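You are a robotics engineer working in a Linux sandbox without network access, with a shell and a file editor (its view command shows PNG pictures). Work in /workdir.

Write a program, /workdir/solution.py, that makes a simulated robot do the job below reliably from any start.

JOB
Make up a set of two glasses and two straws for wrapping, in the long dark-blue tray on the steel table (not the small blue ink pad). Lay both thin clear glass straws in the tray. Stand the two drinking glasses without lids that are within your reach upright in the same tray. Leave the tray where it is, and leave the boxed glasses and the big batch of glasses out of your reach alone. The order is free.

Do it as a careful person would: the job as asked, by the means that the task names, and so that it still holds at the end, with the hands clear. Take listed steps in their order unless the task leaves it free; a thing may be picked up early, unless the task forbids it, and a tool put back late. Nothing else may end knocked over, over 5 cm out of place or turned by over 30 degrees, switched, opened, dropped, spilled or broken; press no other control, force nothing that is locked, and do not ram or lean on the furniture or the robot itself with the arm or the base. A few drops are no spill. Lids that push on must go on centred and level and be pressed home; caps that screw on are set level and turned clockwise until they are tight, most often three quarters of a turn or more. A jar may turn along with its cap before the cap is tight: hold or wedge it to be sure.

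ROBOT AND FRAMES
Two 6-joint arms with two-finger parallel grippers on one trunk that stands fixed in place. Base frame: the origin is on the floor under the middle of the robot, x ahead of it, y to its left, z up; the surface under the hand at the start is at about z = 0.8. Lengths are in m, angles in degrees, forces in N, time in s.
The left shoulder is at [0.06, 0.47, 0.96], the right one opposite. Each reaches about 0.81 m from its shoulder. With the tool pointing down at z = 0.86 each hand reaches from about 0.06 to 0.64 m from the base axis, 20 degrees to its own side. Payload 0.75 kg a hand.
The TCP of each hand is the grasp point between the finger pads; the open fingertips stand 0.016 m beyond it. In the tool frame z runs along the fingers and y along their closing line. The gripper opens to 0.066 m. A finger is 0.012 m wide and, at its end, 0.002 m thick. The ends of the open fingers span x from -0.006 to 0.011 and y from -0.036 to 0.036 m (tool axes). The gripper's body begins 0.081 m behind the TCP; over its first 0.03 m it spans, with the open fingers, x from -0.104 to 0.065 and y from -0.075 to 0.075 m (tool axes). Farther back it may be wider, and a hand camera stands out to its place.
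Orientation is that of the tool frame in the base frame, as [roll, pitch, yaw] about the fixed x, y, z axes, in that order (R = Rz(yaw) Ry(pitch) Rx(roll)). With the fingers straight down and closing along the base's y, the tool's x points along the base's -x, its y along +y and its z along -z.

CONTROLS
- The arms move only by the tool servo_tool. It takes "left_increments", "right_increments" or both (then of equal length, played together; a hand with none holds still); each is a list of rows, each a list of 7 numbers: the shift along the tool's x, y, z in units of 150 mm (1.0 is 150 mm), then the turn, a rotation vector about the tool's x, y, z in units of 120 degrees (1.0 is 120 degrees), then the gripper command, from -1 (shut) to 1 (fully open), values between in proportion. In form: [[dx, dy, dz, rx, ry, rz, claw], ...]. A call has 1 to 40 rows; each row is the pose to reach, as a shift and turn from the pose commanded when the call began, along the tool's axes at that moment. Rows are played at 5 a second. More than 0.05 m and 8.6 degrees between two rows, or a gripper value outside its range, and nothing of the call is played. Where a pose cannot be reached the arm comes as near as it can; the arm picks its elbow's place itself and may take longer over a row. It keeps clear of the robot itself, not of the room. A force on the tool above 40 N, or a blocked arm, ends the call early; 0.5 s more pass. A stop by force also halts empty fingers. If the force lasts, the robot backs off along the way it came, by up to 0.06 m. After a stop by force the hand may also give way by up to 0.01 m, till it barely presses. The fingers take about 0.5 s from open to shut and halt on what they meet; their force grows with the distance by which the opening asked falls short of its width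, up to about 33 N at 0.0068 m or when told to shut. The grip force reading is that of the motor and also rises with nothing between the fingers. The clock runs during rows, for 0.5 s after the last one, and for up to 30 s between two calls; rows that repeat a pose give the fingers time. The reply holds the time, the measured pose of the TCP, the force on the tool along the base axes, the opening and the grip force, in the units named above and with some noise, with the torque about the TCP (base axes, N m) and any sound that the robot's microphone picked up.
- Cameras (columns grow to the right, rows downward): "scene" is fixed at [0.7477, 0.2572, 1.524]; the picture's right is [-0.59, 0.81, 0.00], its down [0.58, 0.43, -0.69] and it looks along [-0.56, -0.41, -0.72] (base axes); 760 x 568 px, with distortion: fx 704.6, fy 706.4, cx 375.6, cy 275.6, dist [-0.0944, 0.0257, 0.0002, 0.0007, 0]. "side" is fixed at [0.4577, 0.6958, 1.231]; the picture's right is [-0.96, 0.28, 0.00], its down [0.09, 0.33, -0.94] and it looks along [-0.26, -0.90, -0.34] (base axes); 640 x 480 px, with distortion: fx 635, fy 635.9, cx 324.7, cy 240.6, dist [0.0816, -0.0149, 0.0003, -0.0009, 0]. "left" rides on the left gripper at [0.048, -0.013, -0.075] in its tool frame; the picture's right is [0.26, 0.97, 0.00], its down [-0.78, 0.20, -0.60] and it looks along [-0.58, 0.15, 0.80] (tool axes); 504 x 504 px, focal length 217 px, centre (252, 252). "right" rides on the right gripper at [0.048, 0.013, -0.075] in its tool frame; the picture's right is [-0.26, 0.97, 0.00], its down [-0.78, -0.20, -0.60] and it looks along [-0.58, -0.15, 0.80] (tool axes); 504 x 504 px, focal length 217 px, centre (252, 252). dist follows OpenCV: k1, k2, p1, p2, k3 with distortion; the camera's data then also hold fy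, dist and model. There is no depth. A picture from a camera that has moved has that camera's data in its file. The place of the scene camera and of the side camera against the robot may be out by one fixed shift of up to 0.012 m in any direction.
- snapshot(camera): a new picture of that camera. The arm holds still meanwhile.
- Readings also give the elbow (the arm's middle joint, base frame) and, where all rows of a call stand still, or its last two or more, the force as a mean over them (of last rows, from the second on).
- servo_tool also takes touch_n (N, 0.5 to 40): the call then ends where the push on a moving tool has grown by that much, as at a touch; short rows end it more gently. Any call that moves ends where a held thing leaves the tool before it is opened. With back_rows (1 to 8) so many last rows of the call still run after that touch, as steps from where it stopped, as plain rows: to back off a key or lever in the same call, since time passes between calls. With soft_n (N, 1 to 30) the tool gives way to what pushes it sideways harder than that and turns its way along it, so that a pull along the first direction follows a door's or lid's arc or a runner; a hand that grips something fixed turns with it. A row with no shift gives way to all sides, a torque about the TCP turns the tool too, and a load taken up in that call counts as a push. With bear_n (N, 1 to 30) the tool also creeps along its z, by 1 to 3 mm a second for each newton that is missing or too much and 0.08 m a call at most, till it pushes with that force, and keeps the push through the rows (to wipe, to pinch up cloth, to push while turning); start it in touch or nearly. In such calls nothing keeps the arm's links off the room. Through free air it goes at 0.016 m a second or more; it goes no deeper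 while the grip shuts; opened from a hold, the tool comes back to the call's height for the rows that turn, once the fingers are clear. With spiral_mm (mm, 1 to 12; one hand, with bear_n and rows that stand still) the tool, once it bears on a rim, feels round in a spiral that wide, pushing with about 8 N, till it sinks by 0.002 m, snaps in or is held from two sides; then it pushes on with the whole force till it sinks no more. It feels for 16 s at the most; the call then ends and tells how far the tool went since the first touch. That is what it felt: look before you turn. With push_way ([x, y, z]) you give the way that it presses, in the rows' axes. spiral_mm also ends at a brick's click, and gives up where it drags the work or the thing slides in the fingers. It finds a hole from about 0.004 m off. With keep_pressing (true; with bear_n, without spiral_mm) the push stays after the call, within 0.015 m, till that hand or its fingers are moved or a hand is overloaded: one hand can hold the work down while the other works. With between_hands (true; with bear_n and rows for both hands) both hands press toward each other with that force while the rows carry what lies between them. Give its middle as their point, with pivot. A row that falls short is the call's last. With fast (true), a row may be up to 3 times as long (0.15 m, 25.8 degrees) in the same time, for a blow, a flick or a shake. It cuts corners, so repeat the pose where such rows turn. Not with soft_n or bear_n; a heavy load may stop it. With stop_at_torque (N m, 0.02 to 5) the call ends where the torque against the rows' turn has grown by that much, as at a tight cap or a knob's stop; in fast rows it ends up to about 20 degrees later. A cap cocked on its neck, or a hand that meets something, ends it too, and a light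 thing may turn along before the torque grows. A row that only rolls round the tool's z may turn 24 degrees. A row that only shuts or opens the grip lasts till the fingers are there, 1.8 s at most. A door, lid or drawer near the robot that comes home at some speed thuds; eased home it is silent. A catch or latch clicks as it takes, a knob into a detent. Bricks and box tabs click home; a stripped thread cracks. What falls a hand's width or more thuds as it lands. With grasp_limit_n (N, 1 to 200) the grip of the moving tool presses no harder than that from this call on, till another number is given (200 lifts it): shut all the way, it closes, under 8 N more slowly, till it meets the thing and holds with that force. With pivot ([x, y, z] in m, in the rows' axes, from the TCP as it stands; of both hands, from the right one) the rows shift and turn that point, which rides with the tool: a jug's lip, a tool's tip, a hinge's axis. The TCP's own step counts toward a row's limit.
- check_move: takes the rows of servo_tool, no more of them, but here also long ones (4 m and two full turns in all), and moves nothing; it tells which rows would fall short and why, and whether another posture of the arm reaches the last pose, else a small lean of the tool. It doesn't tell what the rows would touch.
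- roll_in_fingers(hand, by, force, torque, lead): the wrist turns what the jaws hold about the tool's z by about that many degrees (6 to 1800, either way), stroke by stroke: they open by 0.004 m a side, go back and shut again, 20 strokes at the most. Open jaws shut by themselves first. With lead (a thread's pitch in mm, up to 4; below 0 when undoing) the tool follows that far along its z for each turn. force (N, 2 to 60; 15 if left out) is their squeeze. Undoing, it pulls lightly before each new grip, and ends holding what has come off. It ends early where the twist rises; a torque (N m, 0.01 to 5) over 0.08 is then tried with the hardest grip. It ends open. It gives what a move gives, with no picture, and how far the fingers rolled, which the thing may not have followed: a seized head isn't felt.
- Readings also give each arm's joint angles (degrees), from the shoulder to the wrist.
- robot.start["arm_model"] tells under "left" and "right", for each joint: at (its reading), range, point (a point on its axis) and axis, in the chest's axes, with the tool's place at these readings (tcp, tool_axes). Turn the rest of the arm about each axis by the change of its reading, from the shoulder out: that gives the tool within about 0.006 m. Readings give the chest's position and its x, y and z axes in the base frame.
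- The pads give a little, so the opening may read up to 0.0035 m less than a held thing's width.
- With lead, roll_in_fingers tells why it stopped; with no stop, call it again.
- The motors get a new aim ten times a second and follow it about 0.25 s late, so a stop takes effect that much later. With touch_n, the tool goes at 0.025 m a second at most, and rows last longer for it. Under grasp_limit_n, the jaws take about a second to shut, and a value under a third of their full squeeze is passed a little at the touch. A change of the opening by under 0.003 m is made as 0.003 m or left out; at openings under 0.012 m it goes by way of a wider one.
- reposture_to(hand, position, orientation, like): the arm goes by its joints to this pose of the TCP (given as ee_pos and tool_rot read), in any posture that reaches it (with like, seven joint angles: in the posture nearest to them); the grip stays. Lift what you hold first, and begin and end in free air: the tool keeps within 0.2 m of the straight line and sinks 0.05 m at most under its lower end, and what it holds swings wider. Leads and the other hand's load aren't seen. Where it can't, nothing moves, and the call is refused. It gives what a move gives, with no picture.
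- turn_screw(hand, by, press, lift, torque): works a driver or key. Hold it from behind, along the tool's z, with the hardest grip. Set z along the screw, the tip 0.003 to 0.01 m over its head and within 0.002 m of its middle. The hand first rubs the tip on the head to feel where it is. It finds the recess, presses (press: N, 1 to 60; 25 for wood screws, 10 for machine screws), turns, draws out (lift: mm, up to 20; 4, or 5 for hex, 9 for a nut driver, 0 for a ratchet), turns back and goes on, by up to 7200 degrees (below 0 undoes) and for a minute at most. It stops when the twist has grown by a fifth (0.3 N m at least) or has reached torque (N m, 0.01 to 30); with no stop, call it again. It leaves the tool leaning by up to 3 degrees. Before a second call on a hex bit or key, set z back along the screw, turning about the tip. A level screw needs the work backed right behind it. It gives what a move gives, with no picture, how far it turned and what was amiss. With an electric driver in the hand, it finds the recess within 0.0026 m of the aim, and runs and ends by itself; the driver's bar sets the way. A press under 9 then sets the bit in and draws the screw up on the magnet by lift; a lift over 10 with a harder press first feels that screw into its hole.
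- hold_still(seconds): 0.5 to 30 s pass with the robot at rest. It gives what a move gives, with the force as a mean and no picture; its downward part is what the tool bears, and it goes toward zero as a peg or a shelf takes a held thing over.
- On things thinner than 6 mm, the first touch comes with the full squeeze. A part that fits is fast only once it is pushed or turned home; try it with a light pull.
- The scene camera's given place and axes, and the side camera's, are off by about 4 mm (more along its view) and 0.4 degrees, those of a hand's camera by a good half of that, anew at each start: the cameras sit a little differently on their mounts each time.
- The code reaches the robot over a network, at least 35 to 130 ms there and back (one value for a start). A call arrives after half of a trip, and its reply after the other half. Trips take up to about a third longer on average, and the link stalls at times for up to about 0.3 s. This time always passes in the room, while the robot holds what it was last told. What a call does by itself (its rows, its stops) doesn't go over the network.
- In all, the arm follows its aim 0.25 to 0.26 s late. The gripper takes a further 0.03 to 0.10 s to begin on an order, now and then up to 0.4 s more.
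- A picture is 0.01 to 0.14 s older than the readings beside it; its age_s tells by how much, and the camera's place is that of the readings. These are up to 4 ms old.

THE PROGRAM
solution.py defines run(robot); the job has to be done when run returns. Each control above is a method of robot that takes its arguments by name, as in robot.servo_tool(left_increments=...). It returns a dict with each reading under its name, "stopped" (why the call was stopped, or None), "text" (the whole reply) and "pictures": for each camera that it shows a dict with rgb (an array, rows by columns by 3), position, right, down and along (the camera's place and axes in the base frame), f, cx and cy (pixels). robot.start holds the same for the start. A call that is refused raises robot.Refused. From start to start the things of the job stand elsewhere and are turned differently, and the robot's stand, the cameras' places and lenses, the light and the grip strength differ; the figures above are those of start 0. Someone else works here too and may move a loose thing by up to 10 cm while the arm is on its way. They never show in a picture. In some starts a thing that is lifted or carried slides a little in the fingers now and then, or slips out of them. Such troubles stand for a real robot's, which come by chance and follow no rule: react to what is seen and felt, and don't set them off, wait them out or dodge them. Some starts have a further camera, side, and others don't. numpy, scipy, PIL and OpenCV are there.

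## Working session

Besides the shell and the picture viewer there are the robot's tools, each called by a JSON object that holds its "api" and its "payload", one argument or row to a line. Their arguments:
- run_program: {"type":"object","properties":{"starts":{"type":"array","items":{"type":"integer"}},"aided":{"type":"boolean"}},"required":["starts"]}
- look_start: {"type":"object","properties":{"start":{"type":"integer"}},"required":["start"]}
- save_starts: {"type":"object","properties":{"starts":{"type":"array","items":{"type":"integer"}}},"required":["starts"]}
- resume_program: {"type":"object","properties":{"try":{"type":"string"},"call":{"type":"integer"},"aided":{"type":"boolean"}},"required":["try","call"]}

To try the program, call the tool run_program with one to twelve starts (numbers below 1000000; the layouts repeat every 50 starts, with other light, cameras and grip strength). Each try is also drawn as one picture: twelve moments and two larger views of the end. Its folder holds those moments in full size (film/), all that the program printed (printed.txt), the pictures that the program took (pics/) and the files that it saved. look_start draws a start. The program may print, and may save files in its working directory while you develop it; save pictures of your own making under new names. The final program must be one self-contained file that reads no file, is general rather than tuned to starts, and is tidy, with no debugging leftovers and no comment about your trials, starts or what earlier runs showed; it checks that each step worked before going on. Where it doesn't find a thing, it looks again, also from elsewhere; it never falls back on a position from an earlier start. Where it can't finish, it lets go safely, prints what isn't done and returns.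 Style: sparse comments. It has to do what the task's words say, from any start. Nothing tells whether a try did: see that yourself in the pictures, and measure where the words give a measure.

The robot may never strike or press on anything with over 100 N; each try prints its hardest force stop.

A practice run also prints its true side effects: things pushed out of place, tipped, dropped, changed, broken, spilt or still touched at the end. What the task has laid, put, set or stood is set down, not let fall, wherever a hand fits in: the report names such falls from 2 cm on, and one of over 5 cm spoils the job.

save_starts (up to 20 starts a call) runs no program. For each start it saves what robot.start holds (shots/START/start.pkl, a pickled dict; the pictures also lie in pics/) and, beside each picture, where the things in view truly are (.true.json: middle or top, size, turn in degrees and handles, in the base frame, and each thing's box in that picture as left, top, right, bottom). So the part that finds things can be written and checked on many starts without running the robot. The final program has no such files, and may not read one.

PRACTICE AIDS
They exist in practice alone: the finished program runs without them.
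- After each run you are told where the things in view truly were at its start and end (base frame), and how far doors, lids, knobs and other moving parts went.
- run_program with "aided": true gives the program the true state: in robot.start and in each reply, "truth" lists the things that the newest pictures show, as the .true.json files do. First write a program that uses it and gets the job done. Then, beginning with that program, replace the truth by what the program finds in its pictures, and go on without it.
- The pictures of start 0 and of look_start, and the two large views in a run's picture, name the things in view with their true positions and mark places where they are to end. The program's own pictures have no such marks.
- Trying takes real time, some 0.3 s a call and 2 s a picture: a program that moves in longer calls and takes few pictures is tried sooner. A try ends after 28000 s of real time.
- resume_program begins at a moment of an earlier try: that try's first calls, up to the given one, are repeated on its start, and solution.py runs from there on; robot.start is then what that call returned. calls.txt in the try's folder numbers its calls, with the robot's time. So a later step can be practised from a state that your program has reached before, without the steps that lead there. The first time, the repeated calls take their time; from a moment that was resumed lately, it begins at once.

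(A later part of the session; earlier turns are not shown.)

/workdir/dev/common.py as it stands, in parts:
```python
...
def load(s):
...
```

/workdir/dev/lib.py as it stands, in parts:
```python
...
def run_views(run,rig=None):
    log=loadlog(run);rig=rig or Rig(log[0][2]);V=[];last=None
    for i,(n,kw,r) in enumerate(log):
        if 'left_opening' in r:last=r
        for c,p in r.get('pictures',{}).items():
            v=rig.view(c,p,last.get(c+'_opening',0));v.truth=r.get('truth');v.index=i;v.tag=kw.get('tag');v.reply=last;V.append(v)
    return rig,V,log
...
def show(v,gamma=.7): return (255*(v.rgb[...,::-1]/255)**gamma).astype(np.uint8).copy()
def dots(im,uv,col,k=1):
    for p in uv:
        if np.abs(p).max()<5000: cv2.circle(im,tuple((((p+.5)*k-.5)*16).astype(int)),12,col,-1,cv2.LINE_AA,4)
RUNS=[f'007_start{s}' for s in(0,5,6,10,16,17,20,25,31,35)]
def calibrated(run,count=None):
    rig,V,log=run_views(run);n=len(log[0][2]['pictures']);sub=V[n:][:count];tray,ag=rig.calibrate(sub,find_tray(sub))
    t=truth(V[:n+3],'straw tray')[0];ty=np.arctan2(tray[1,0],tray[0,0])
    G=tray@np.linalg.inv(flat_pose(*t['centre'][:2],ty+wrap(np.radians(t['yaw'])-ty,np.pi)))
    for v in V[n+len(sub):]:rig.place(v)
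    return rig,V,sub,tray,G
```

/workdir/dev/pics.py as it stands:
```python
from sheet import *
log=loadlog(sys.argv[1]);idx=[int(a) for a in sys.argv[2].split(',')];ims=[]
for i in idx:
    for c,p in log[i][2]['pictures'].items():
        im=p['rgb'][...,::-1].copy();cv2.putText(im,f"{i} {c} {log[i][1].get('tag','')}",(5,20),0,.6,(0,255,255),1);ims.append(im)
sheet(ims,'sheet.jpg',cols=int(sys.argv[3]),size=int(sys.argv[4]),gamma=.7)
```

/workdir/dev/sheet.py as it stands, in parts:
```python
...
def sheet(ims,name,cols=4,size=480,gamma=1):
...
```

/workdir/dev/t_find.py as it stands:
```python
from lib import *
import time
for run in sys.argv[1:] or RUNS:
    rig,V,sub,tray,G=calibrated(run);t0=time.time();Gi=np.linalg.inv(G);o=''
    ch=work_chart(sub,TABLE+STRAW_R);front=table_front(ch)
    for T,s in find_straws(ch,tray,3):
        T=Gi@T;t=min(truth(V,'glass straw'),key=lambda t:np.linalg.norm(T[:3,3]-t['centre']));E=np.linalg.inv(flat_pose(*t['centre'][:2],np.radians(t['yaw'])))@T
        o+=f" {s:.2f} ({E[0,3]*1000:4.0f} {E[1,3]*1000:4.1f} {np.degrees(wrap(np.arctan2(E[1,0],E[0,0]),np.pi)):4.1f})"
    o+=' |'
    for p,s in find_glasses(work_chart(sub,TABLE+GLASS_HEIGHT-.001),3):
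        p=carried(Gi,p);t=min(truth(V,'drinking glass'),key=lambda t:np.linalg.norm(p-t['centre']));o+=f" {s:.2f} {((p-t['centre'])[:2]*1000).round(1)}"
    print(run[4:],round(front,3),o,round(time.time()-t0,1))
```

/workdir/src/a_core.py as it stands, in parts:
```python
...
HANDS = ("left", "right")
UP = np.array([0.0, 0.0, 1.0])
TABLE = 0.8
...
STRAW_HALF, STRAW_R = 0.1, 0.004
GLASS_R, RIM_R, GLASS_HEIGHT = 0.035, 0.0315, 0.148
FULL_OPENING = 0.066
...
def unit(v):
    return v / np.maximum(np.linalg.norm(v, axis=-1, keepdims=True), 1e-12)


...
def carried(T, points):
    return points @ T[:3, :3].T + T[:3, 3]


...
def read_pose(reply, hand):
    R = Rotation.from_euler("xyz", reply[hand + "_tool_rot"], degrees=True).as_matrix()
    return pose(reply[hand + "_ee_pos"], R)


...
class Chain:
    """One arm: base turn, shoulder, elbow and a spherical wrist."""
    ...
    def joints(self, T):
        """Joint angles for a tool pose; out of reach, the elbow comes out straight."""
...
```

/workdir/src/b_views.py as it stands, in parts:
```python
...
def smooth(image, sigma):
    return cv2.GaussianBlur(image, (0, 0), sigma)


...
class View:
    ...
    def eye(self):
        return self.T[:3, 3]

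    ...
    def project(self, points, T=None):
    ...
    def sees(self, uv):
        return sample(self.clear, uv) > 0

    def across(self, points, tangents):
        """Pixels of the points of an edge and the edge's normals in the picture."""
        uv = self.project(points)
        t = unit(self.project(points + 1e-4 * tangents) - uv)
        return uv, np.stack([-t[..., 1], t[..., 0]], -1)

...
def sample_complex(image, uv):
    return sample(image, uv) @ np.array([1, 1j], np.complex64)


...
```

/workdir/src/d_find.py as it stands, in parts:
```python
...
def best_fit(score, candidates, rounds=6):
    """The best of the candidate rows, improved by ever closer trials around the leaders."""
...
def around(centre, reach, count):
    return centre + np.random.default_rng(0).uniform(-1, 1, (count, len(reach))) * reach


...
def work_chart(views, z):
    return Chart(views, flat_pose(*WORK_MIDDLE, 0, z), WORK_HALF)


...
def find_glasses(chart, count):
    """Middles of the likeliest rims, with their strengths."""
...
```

View /workdir/dev/sheet.jpg

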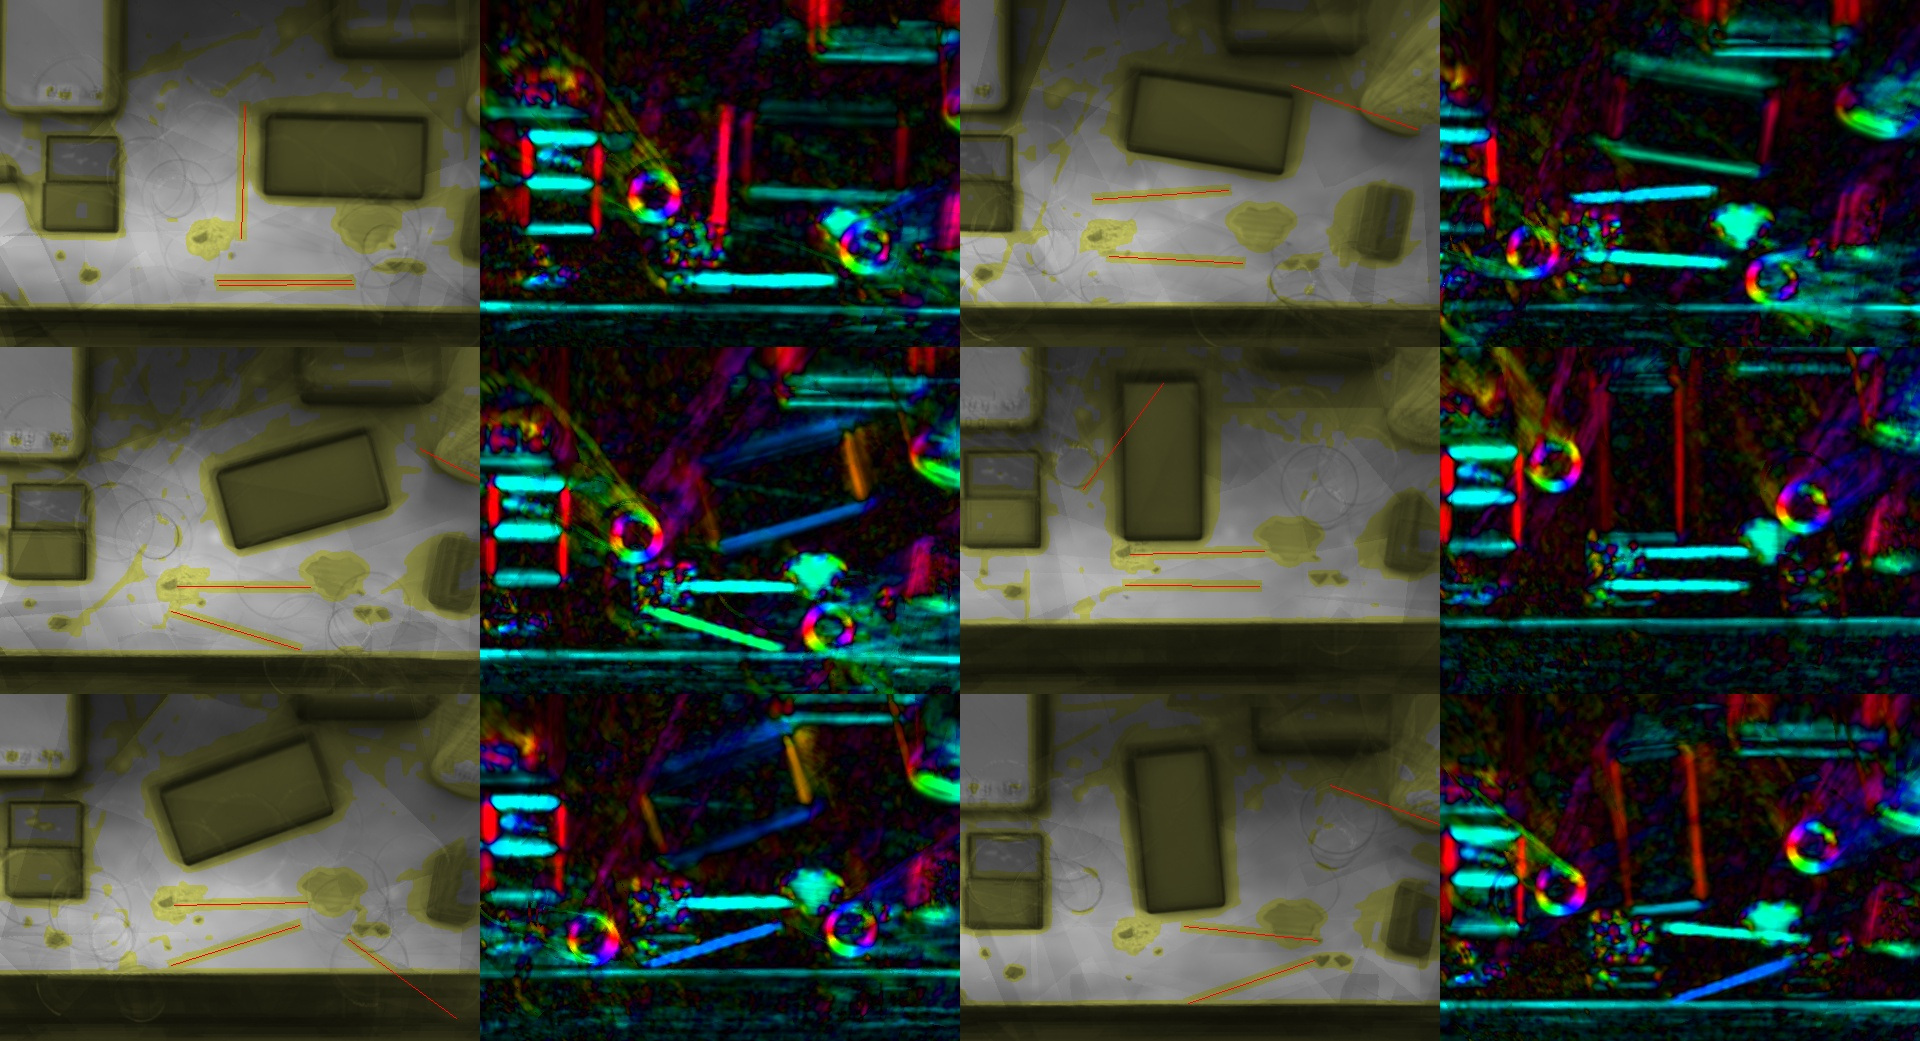

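```bash
cd /workdir/dev; cat > t_dim.py <<'E'
from lib import *
rs=np.arange(.026,.0381,.0005);zs=np.r_[np.arange(-.002,.0141,.002),np.arange(.11,.139,.004),np.arange(.14,.1521,.001)];S=0;S2=0
a=np.arange(72)*np.pi/36;sp=np.stack([np.cos(a),np.sin(a),0*a],-1)
for run in RUNS:
    rig,V,sub,tray,G=calibrated(run)
    for p,s in find_glasses(work_chart(sub,TABLE+GLASS_HEIGHT-.001),2):
        P=np.r_[p[:2],TABLE]+rs[None,:,None,None]*sp+zs[:,None,None,None]*UP
        for v in sub[2:]:
            if np.linalg.norm(v.eye-p)>.24:continue
            uv,n=v.across(P,np.cross(UP,sp));d=np.conj(n@[1,1j])**2
            S=S+(sample_complex(v.lines,uv)*d*v.sees(uv)).real.sum(-1);S2=S2+(sample_complex(v.edges,uv)*d).real.sum(-1)
for M in(S,S2):
    M=M/M.max()*99;print('    ',' '.join(f'{r*1000:4.1f}' for r in rs[4:-2]))
    for z,m in zip(zs,M):
        if M is S and z<.139:continue
        print(f'{z*1000:4.0f}',' '.join(f'{x:4.0f}' for x in m[4:-2]))
E
python3 t_dim.py
```

```text
     28.0 28.5 29.0 29.5 30.0 30.5 31.0 31.5 32.0 32.5 33.0 33.5 34.0 34.5 35.0 35.5 36.0 36.5 37.0
  -2   39   42   44   47   49   50   51   52   52   52   52   51   49   47   45   43   41   38   35
   0   38   41   44   46   48   49   50   51   51   51   51   50   49   47   45   43   41   38   36
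   2   37   40   42   44   46   47   48   49   50   50   49   49   48   47   45   43   41   39   36
   4   36   38   40   42   43   44   45   46   47   47   48   48   47   46   45   44   42   40   37
   6   33   35   37   38   40   41   42   43   44   45   46   46   46   46   45   44   42   40   38
   8   31   32   33   35   36   37   39   40   41   42   43   44   45   45   44   44   42   40   38
  10   28   29   30   31   32   33   35   37   38   40   41   43   44   44   44   43   42   40   38
  12   25   25   26   27   28   30   32   34   36   38   39   41   42   43   43   42   41   40   38
  14   22   23   23   24   25   27   29   31   33   35   37   39   40   41   41   41   40   39   38
 110   14   15   15   16   18   19   20   22   24   25   27   28   29   30   31   32   32   33   33
 114   14   14   15   16   18   20   22   24   27   30   33   36   38   40   41   42   43   43   43
 118   15   15   16   18   20   22   25   28   32   37   41   45   49   51   53   54   55   54   52
 122   19   20   22   24   26   29   33   37   41   45   50   54   58   60   62   63   62   60   57
 126   28   30   32   35   38   41   45   48   51   54   57   59   61   62   63   62   61   58   55
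 130   40   43   46   48   51   53   55   57   58   59   59   59   58   57   56   55   53   52   50
 134   53   56   58   59   61   61   61   61   59   58   56   55   54   53   52   52   52   52   52
 138   59   61   64   65   66   66   65   63   62   60   60   60   60   61   61   61   61   60   59
 140   57   60   63   65   66   67   68   68   69   70   70   70   70   69   68   67   65   63   60
 141   56   59   62   64   67   69   71   73   74   76   76   76   75   73   71   69   67   64   60
 142   53   57   61   65   68   71   75   78   80   82   82   81   80   77   74   71   67   63   59
 143   51   56   61   66   70   75   79   83   86   87   88   86   84   81   77   73   68   63   57
 144   50   56   61   67   73   79   83   87   90   92   92   90   88   84   79   73   67   61   55
 145   49   56   62   69   76   82   87   91   94   96   95   94   90   85   80   73   66   59   51
 146   49   56   63   71   77   84   89   94   97   98   98   95   91   86   79   72   64   56   48
 147   49   57   64   72   79   85   90   95   98   99   98   95   90   84   77   69   61   53   44
 148   50   57   65   72   79   85   91   95   97   98   96   92   87   81   74   66   58   49   41
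 149   51   58   65   72   79   85   89   92   94   94   92   88   83   77   70   62   54   46   38
 150   53   59   66   72   78   82   86   89   90   89   87   83   78   72   65   57   50   42   35
 151   54   60   65   70   75   79   82   83   83   82   80   76   71   66   59   52   46   39   33
 152   55   59   63   67   71   74   76   77   76   75   72   69   64   59   53   47   41   36   31
     28.0 28.5 29.0 29.5 30.0 30.5 31.0 31.5 32.0 32.5 33.0 33.5 34.0 34.5 35.0 35.5 36.0 36.5 37.0
  -2   18   20   22   25   28   31   33   35   37   38   41   45   50   55   57   55   51   44   37
   0   17   18   19   23   28   32   34   35   35   35   37   42   49   56   60   60   56   48   39
   2   16   18   20   23   26   29   32   33   33   34   35   40   48   56   63   65   61   53   42
   4   17   18   20   22   24   25   26   28   31   34   36   40   47   55   63   67   65   56   44
   6   17   18   19   20   21   21   22   24   27   32   37   42   47   54   61   66   66   59   47
   8   16   17   17   18   18   18   19   21   25   30   36   42   48   53   58   62   63   59   50
  10   16   16   16   16   16   17   18   20   24   29   35   41   46   51   55   59   60   57   51
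  12   15   15   14   14   15   16   18   20   23   28   33   38   43   47   51   54   56   55   51
  14   14   14   13   13   14   15   17   20   24   28   32   36   39   43   46   50   52   52   49
 110   14   13   13   13   13   15   16   18   19   19   19   18   19   20   22   25   28   29   28
 114   17   17   16   16   16   17   17   19   20   22   23   22   22   24   27   31   35   36   35
 118   17   18   19   20   21   21   22   22   23   25   28   30   33   37   40   43   43   42   40
 122   17   18   20   21   23   25   27   28   31   36   41   47   52   52   50   49   48   45   41
 126   20   21   22   24   27   32   37   42   46   50   52   52   51   50   48   48   48   48   44
 130   29   32   34   36   38   41   43   43   42   42   44   48   51   52   54   55   53   49   43
 134   39   41   44   46   47   47   46   45   45   46   47   47   47   48   48   47   47   44   41
 138   46   51   54   55   54   53   52   52   51   47   43   42   42   45   48   48   47   46   45
 140   44   48   51   52   53   53   54   56   56   54   52   50   50   52   53   51   49   47   44
 141   41   44   47   50   51   53   56   59   60   60   59   58   58   58   56   53   49   44   41
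 142   37   40   44   47   50   53   59   64   67   68   68   67   65   62   57   52   47   42   39
 143   32   35   39   44   49   55   62   70   76   78   78   75   72   65   57   50   45   39   34
 144   26   30   35   41   48   58   68   78   85   88   87   83   77   68   58   48   40   33   30
 145   21   25   30   38   51   64   77   86   91   94   93   89   82   70   55   43   35   30   26
 146   18   20   26   37   54   72   87   94   94   93   93   92   85   71   54   41   32   26   21
 147   17   20   26   37   56   78   95   99   92   87   89   93   89   74   55   38   27   19   14
 148   20   24   30   42   60   79   94   95   89   85   90   93   87   71   51   33   21   14   10
 149   25   30   38   47   60   73   83   88   89   91   92   90   76   58   43   31   20   14   10
 150   32   36   40   48   57   68   80   86   88   87   84   77   65   49   36   28   23   17   12
 151   34   38   42   49   59   69   76   80   79   75   69   63   55   44   34   28   23   19   15
 152   37   41   46   54   62   66   68   67   65   61   57   52   47   40   33   28   25   20   16
```

```bash
cd /workdir/dev; python3 - <<'E'
p='/workdir/src/a_core.py';s=open(p).read()
s=s.replace("GLASS_R, RIM_R, GLASS_HEIGHT = 0.035, 0.0315, 0.148","GLASS_R, RIM_R, RIM_BEAD, GLASS_HEIGHT = 0.0355, 0.0325, 0.0012, 0.147")
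open(p,'w').write(s)
p='/workdir/src/d_find.py';s=open(p).read()
s+='''def glass_outline(rims, axes, eye):
    """For many glasses at once: points and tangents of the rim, and of the sides and foot as seen from the eye."""
    rims, axes = rims[:, None], axes[:, None]
    off = eye - rims - np.sum((eye - rims) * axes, -1, keepdims=True) * axes
    near, far = unit(off), np.linalg.norm(off, axis=-1, keepdims=True)
    beside = np.cross(axes, near)

    def spoke(angle):
        return near * np.cos(angle) + beside * np.sin(angle)

    ring = spoke(np.linspace(-np.pi, np.pi, 60, endpoint=False)[:, None])
    grazing = np.arccos(np.minimum(GLASS_R / far, 1))
    foot = spoke(grazing * np.linspace(-1, 1, 12)[:, None])
    depths = np.tile(np.linspace(0.04, 0.135, 7), 2)[:, None]
    sides = spoke(grazing * np.repeat([-1, 1], 7)[:, None])
    body = rims + np.concatenate([GLASS_R * foot - (GLASS_HEIGHT - 0.004) * axes, GLASS_R * sides - depths * axes], 1)
    tangents = np.concatenate([np.cross(axes, foot), axes + 0 * sides], 1)
    return (rims + RIM_R * ring, np.cross(axes, ring)), (body, tangents)


def fit_glass(sights, rim, axis, reach, lean):
    """The glass near a guess in (view, camera pose) pairs: middle of the rim, axis, and strength of the rim."""
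    tips = np.linalg.svd(axis[None])[2][1:]
    spread = np.r_[reach, lean, lean]

    def outline_score(rows, fields, bead):
        ring_sum, body_sum, seen = 0, 0, 0
        for (view, T), field in zip(sights, fields):
            ring, body = glass_outline(rim + rows[:, :3], unit(axis + rows[:, 3:] @ tips), T[:3, 3])
            uv, normals = view.across(*ring, T)
            width = bead * view.focal[0] / np.linalg.norm(ring[0] - T[:3, 3], axis=-1, keepdims=True)
            ring_sum += sum(edge_strength(field, uv + k * width * normals, normals) for k in (-1, 1)).mean(1) / 2
            seen += view.sees(uv).mean(1)
            body_sum += edge_strength(field, *view.across(*body, T)).mean(1)
        return (ring_sum + 0.5 * body_sum) / len(sights), ring_sum / (seen + 0.1)

    rows = np.r_[around(0, spread, 2500), around(0, spread / 4, 500)]
    for blur, bead, shrink in ((5, 0, (0.003, 0.04)), (2, RIM_BEAD, (0.001, 0.025)), (0.6, RIM_BEAD, (0, 0))):
        fields = [smooth(view.edges, blur) for view, _ in sights]
        row, _ = best_fit(lambda r: outline_score(r, fields, bead)[0] - 0.01 * np.sum((r / spread) ** 2, 1), rows)
        rows = around(row, np.minimum(np.repeat(shrink, (3, 2)), spread), 1000)
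    return rim + row[:3], unit(axis + row[3:] @ tips), outline_score(row[None], fields, RIM_BEAD)[1][0]


'''
s=s.replace('''def glass_outline(''','''def edge_strength(field, uv, normals):
    return (sample_complex(field, uv) * (normals @ [1, -1j]) ** 2).real


def glass_outline(''',1)
open(p,'w').write(s)
p='/workdir/src/b_views.py';s=open(p).read()
s=s.replace('''    def across(self, points, tangents):''','''    def across(self, points, tangents, T=None):''').replace('''        uv = self.project(points)
        t = unit(self.project(points + 1e-4 * tangents) - uv)''','''        uv = self.project(points, T)
        t = unit(self.project(points + 1e-4 * tangents, T) - uv)''')
open(p,'w').write(s)
E
sed -i 's/GLASS_HEIGHT-.001/GLASS_HEIGHT/' t_find.py
cat >> lib.py <<'E'
def draw_glass(v,T,rim,axis):
    im=show(v)
    for pts,tan in glass_outline(rim[None],axis[None],T[:3,3]):dots(im,v.project(pts[0],T),(0,255,0))
    return im
E
cat > t_glass.py <<'E'
from lib import *
import time
ims=[]
for run,cal in(('006_start4',('005_start4',16)),('006_start1',('004_start1',None))):
    rig,_,_,tray,G=calibrated(*cal);_,V,log=run_views(run,rig)
    for v in V[4:]:
        t=min([t for t in v.truth if t['name']=='drinking glass'],key=lambda t:np.linalg.norm(v.eye-t['centre']));c=carried(G,np.array(t['centre']));t0=time.time()
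        rim,axis,s=fit_glass([(v,v.T)],c+[0.004,-.004,.073+.008],UP,[.012,.012,.025],.2)
        print(v.tag,v.name,'true tilt',t['tilt'],'fit',round(np.degrees(np.arccos(axis[2])),1),np.degrees(axis[:2]),'centre err',(rim-.073*axis-c)*1000,'in tool',carried(np.linalg.inv(v.tool),rim)*1000,round(s,2),round(time.time()-t0,1))
        ims.append(draw_glass(v,v.T,rim,axis)[:330])
sheet(ims[:14:1][::2]+ims[14:][::2][:5],'sheet.jpg',4,480)
E
python3 t_glass.py
```

```text
27 10 left true tilt 1 fit 1.4 [ 1.35 -0.04] centre err [-0.84 -2.4  -1.69] in tool [ -0.19 -32.83  -9.32] 0.64 0.2
27 0 left true tilt 1 fit 6.6 [0.21 6.61] centre err [ 0.68 -8.07 -2.24] in tool [  5.07 -31.06  -7.98] 0.32 0.3
40 0 left true tilt 1 fit 14.6 [-8.62 11.59] centre err [  9.23 -18.56  -2.36] in tool [  1.86 -35.63   0.09] 0.44 0.2
40 10 left true tilt 3 fit 2.5 [2.4  0.62] centre err [ 0.72 -3.39 -4.11] in tool [ -2.59 -31.29 -19.95] 0.43 0.2
40 25 left true tilt 3 fit 2.1 [1.56 1.41] centre err [ 0.4  -3.93 -1.4 ] in tool [ -3.02 -31.01 -17.76] 0.35 0.2
27 25 left true tilt 4 fit 3.6 [2.99 2.05] centre err [ 0.53 -3.78 -1.93] in tool [ -2.55 -31.79  -9.18] 0.39 0.2
50 10 left true tilt 4 fit 4.6 [3.94 2.39] centre err [ 0.33 -2.99 -4.81] in tool [ -2.79 -29.15 -30.56] 0.27 0.2
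18 10 left true tilt 1 fit 1.2 [1.23 0.  ] centre err [-0.51 -2.25 -1.05] in tool [  0.59 -32.7   -1.46] 0.6 0.2
40 35 left true tilt 8 fit 6.7 [3.92 5.4 ] centre err [ 0.22 -4.95 -4.17] in tool [ -5.93 -29.27 -15.87] 0.3 0.2
40 35 right true tilt 7 fit 3.1 [ 1.53 -2.69] centre err [-2.66 -1.27 -1.33] in tool [ -5.88  33.03 -16.32] 0.29 0.2
50 10 right true tilt 5 fit 5.1 [ 4.64 -2.06] centre err [ 0.16 -2.1  -0.33] in tool [ -0.63  29.2  -33.95] 0.33 0.2
40 25 right true tilt 7 fit 7.3 [ 3.61 -6.29] centre err [ 0.49 -1.45 -0.45] in tool [ -2.18  30.01 -22.72] 0.36 0.2
40 0 right true tilt 3 fit 2.4 [2.06 1.23] centre err [-0.02 -1.63 -0.45] in tool [  1.67  31.58 -26.63] 0.51 0.2
27 10 right true tilt 2 fit 1.4 [ 1.43 -0.08] centre err [-0.04 -1.47 -1.  ] in tool [  0.99  32.68 -12.38] 0.58 0.2
27 10 left true tilt 2 fit 1.2 [1.07 0.59] centre err [ 0.76  1.24 -1.54] in tool [ -0.57 -31.69 -11.03] 0.55 0.4
27 0 left true tilt 3 fit 15.7 [-6.23 14.21] centre err [  7.42 -17.97   0.15] in tool [  1.62 -35.1  -12.52] 0.44 0.4
40 0 left true tilt 4 fit 13.4 [-6.67 11.43] centre err [ 12.85 -10.19   2.07] in tool [  4.22 -29.3  -26.78] 0.25 0.4
40 10 left true tilt 2 fit 2.0 [1.96 0.46] centre err [ 0.35  1.34 -4.56] in tool [ -0.85 -30.6  -21.59] 0.2 0.4
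40 25 left true tilt 10 fit 8.9 [6.46 6.01] centre err [ 0.39 -0.08 -3.32] in tool [ -6.44 -27.43 -22.48] 0.25 0.4
27 25 left true tilt 5 fit 4.5 [2.09 4.02] centre err [ 0.49  0.45 -1.3 ] in tool [ -4.03 -30.64  -9.61] 0.39 0.4
50 10 left true tilt 6 fit 5.0 [2.15 4.52] centre err [ 0.13  0.31 -5.41] in tool [ -2.05 -30.24 -28.59] 0.28 0.4
18 10 left true tilt 2 fit 1.8 [ 1.77 -0.02] centre err [0.01 2.58 1.51] in tool [  1.68 -31.4   -4.6 ] 0.56 0.4
40 35 left true tilt 12 fit 7.3 [-0.74  7.25] centre err [-2.09 -5.16 -4.74] in tool [ -9.6  -38.08 -11.91] 0.24 0.4
40 35 right true tilt 5 fit 5.5 [ 0.   -5.52] centre err [1.74 3.71 0.41] in tool [ -2.49  32.8  -16.54] 0.34 0.4
50 10 right true tilt 6 fit 6.3 [ 5.85 -2.32] centre err [3.25 0.66 0.37] in tool [ -1.    27.3  -34.58] 0.25 0.4
40 25 right true tilt 3 fit 3.3 [ 3.22 -0.84] centre err [ 3.   2.6 -0.8] in tool [ -2.9   28.54 -20.6 ] 0.34 0.4
40 0 right true tilt 3 fit 12.5 [ -0.15 -12.39] centre err [ 5.82 15.55  1.62] in tool [  6.25  30.34 -24.72] 0.19 0.4
27 10 right true tilt 1 fit 2.2 [2.23 0.23] centre err [3.17 1.6  1.22] in tool [  1.94  29.84 -12.27] 0.49 0.4
```

View /workdir/dev/sheet.jpg

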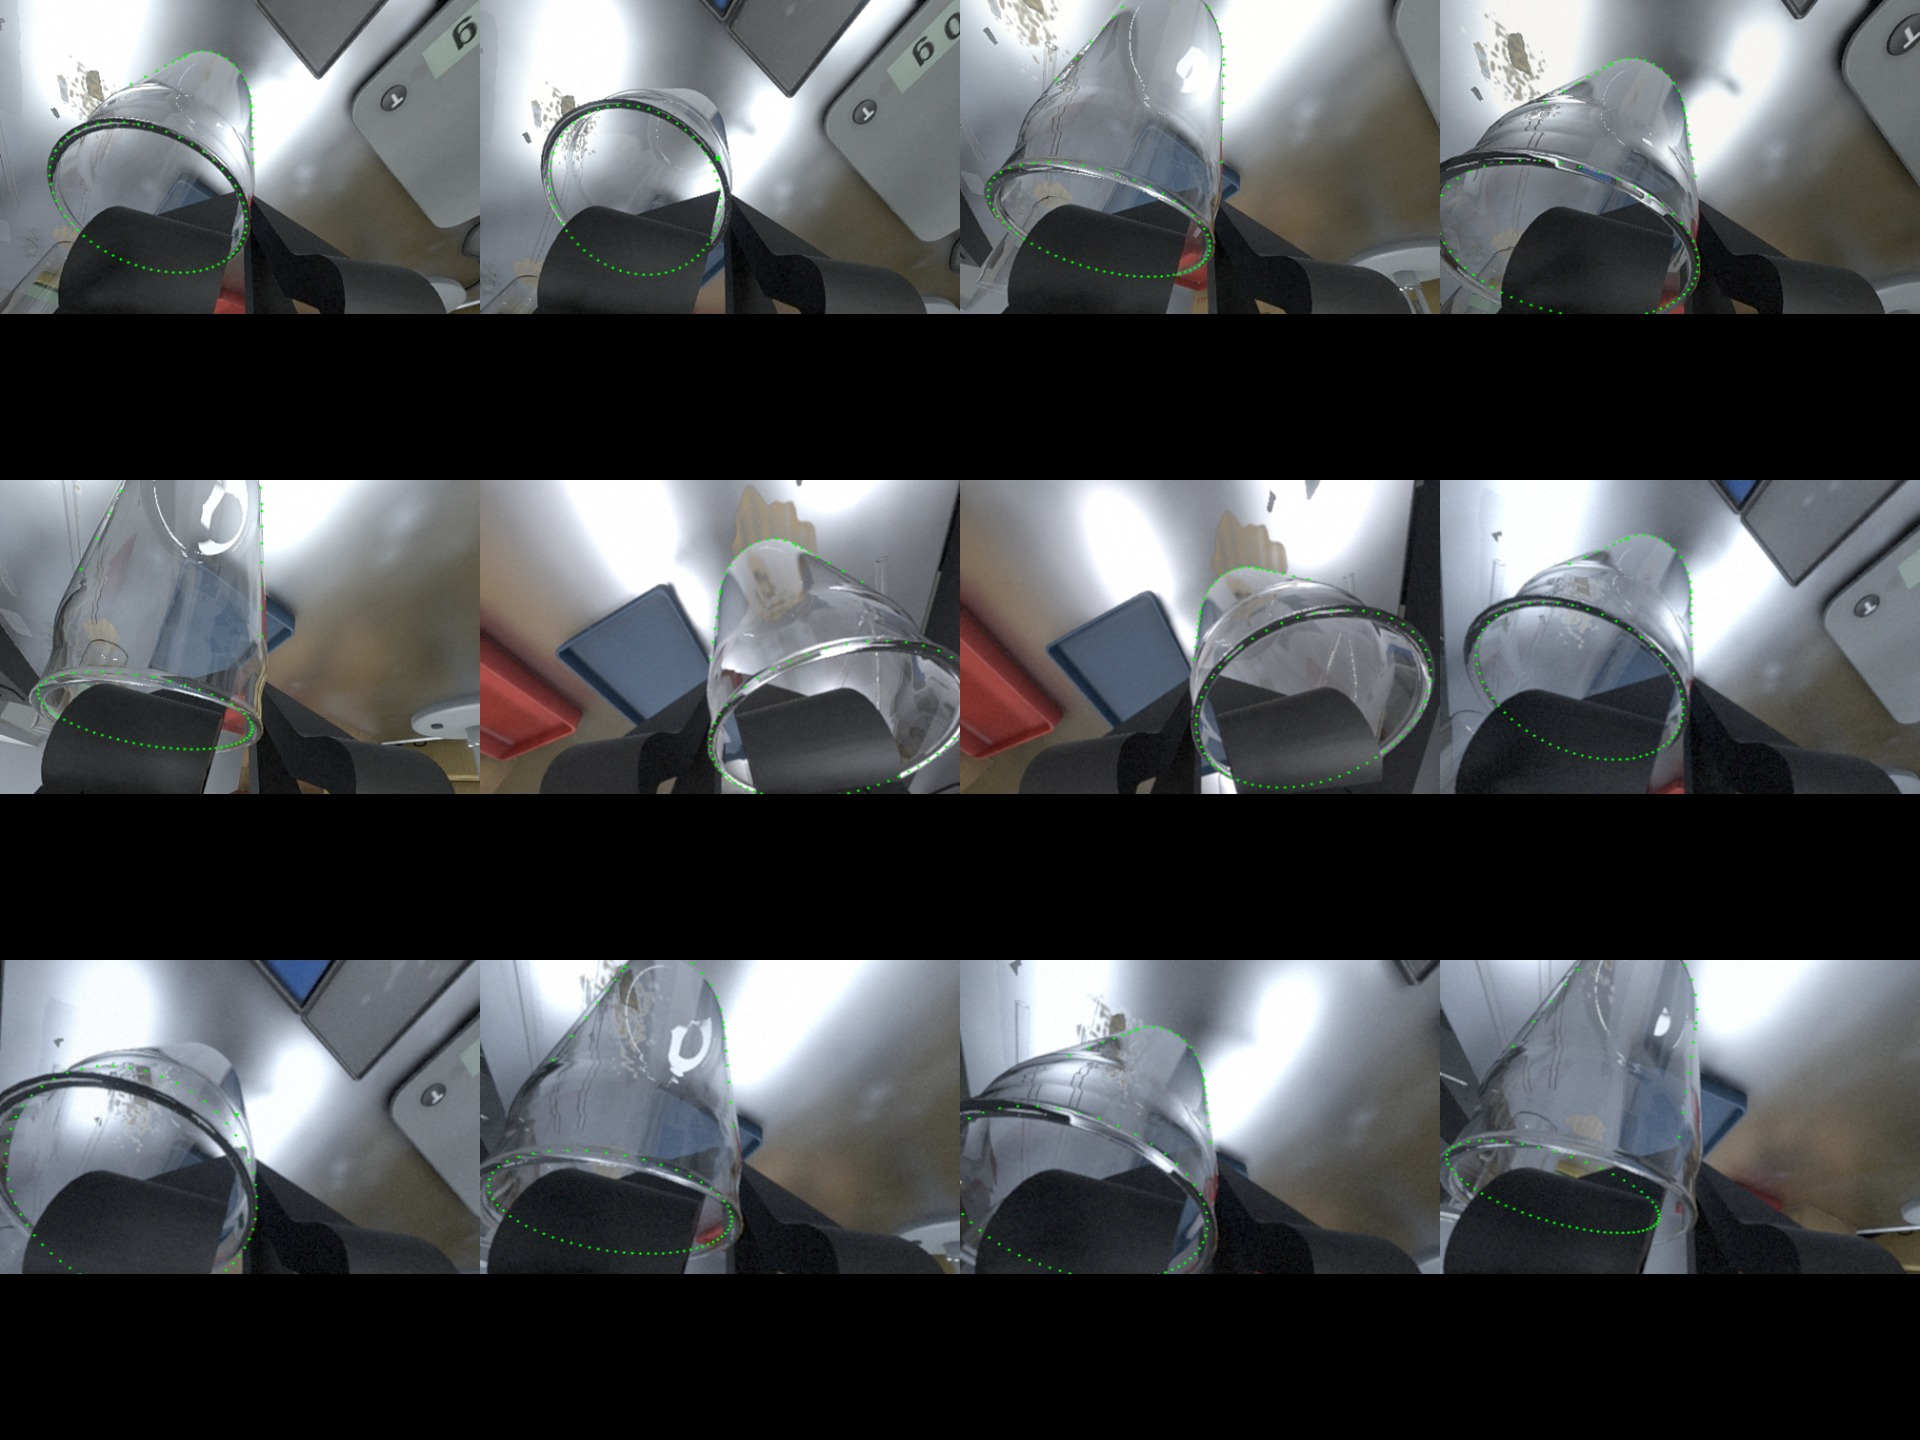

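```bash
cd /workdir/dev; python3 pics.py 005_start4 42,49,55,58,61,64,66,97 4 490
```

```text
(no output)
```

View /workdir/dev/sheet.jpg

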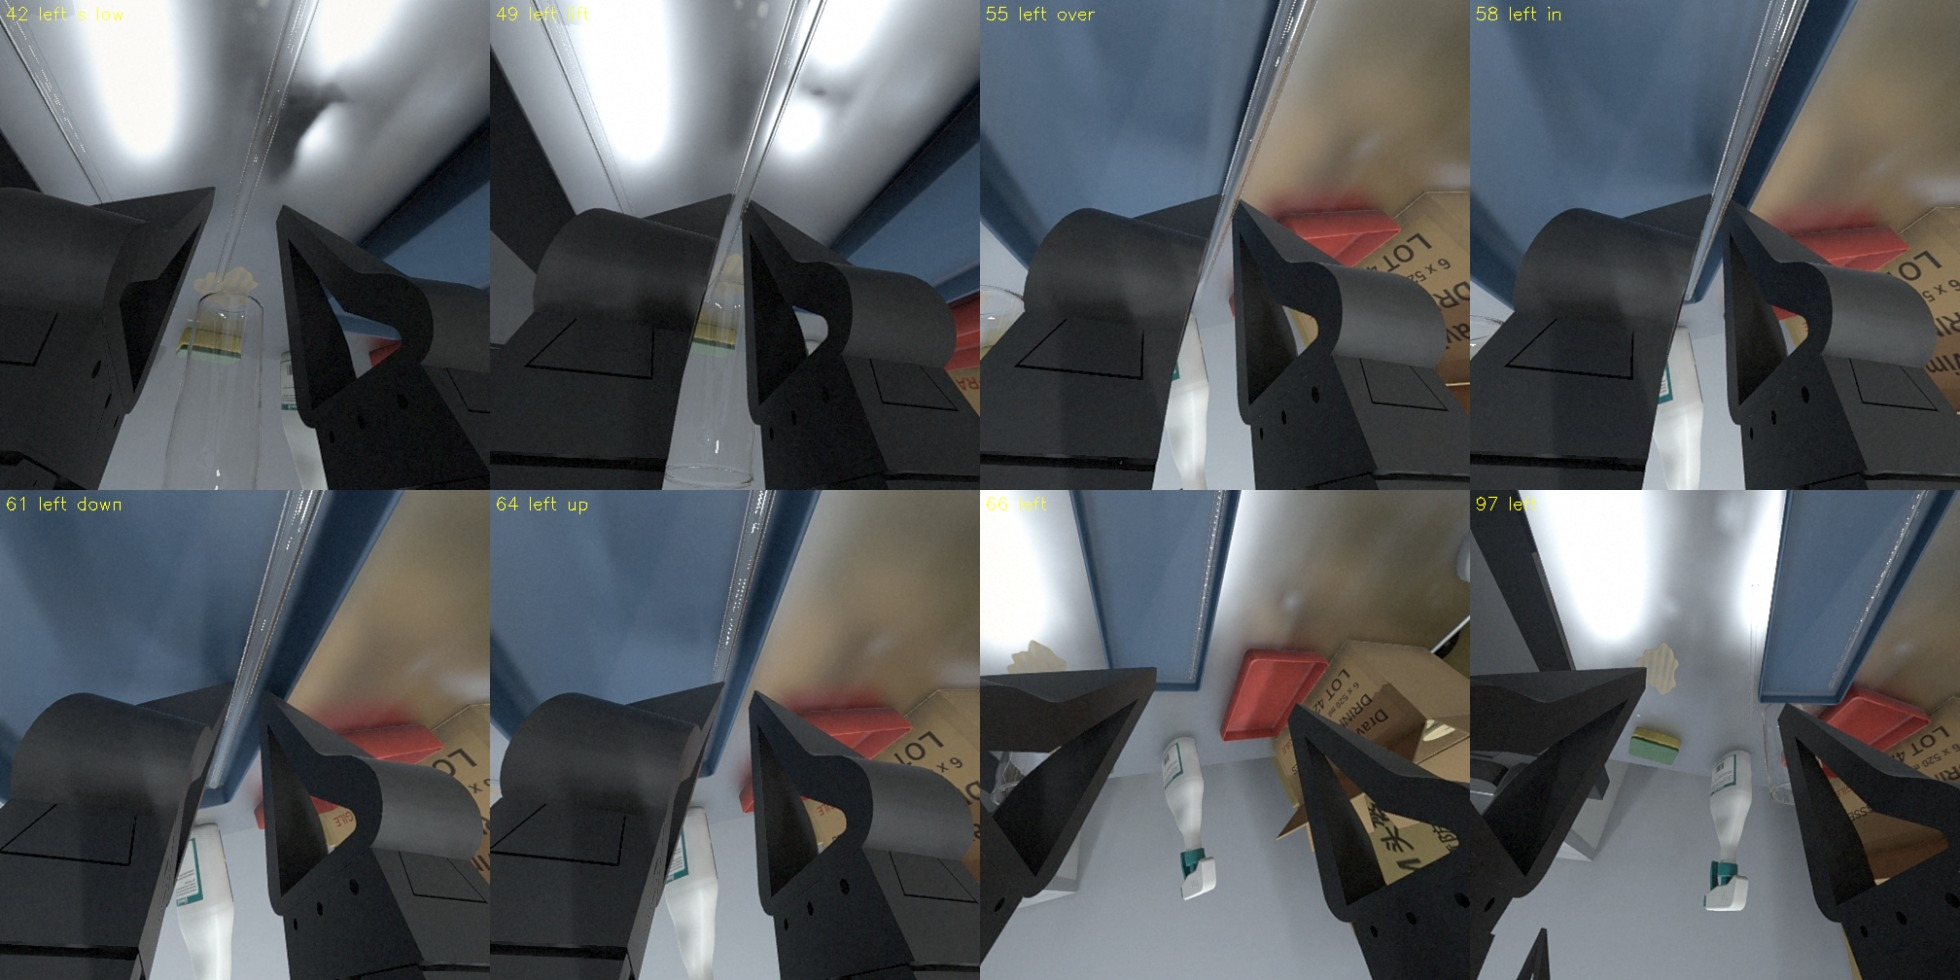

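```bash
cd /workdir/dev; python3 - <<'E'
from lib import *
R=[]
for run in('008_start6','008_start10','005_start4','006_start1','006_start4'):
    log=pickle.load(open(f'/workdir/runs/{run}/log.pkl','rb'))
    for h in HANDS:
        C=Chain(log[0][2],h)
        for n,kw,r in log[1:]:
            if h+'_increments' in kw:R.append(np.r_[np.degrees(C.joints(read_pose(r,h))),r[h+'_joint angles'],np.linalg.norm(r[h+'_ft_force']),h=='left'])
R=np.array(R)
for l in(1,0):
  m=R[:,-1]==l;print([np.polyfit(R[m,j],R[m,6+k],1).round(2).tolist() for j,k in enumerate((0,1,3,4,5,6))])
for a in(5,10,15,20,25,30,40,50,70):
    m=(R[:,2]>=a)&(R[:,2]<a+(5 if a<30 else 10))
    if m.any():print(a,m.sum(),np.percentile(R[m,13],[50,90,100]))
E
```

```text
[[-1.0, 0.04], [1.0, -11.22], [1.0, 11.09], [-1.0, -0.01], [1.0, 0.02], [-1.0, -0.05]]
[[1.0, -0.01], [1.0, -11.23], [1.0, 11.19], [1.0, -0.01], [1.0, 0.06], [1.0, -0.05]]
5 1 [6.77 6.77 6.77]
15 29 [28.91 33.71 35.92]
20 8 [28.3  31.18 31.8 ]
25 28 [27.89 33.78 36.57]
30 18 [25.3  30.94 32.94]
40 60 [21.82 27.54 29.63]
50 29 [14.78 23.99 26.26]
70 205 [14.83 19.13 31.98]
```

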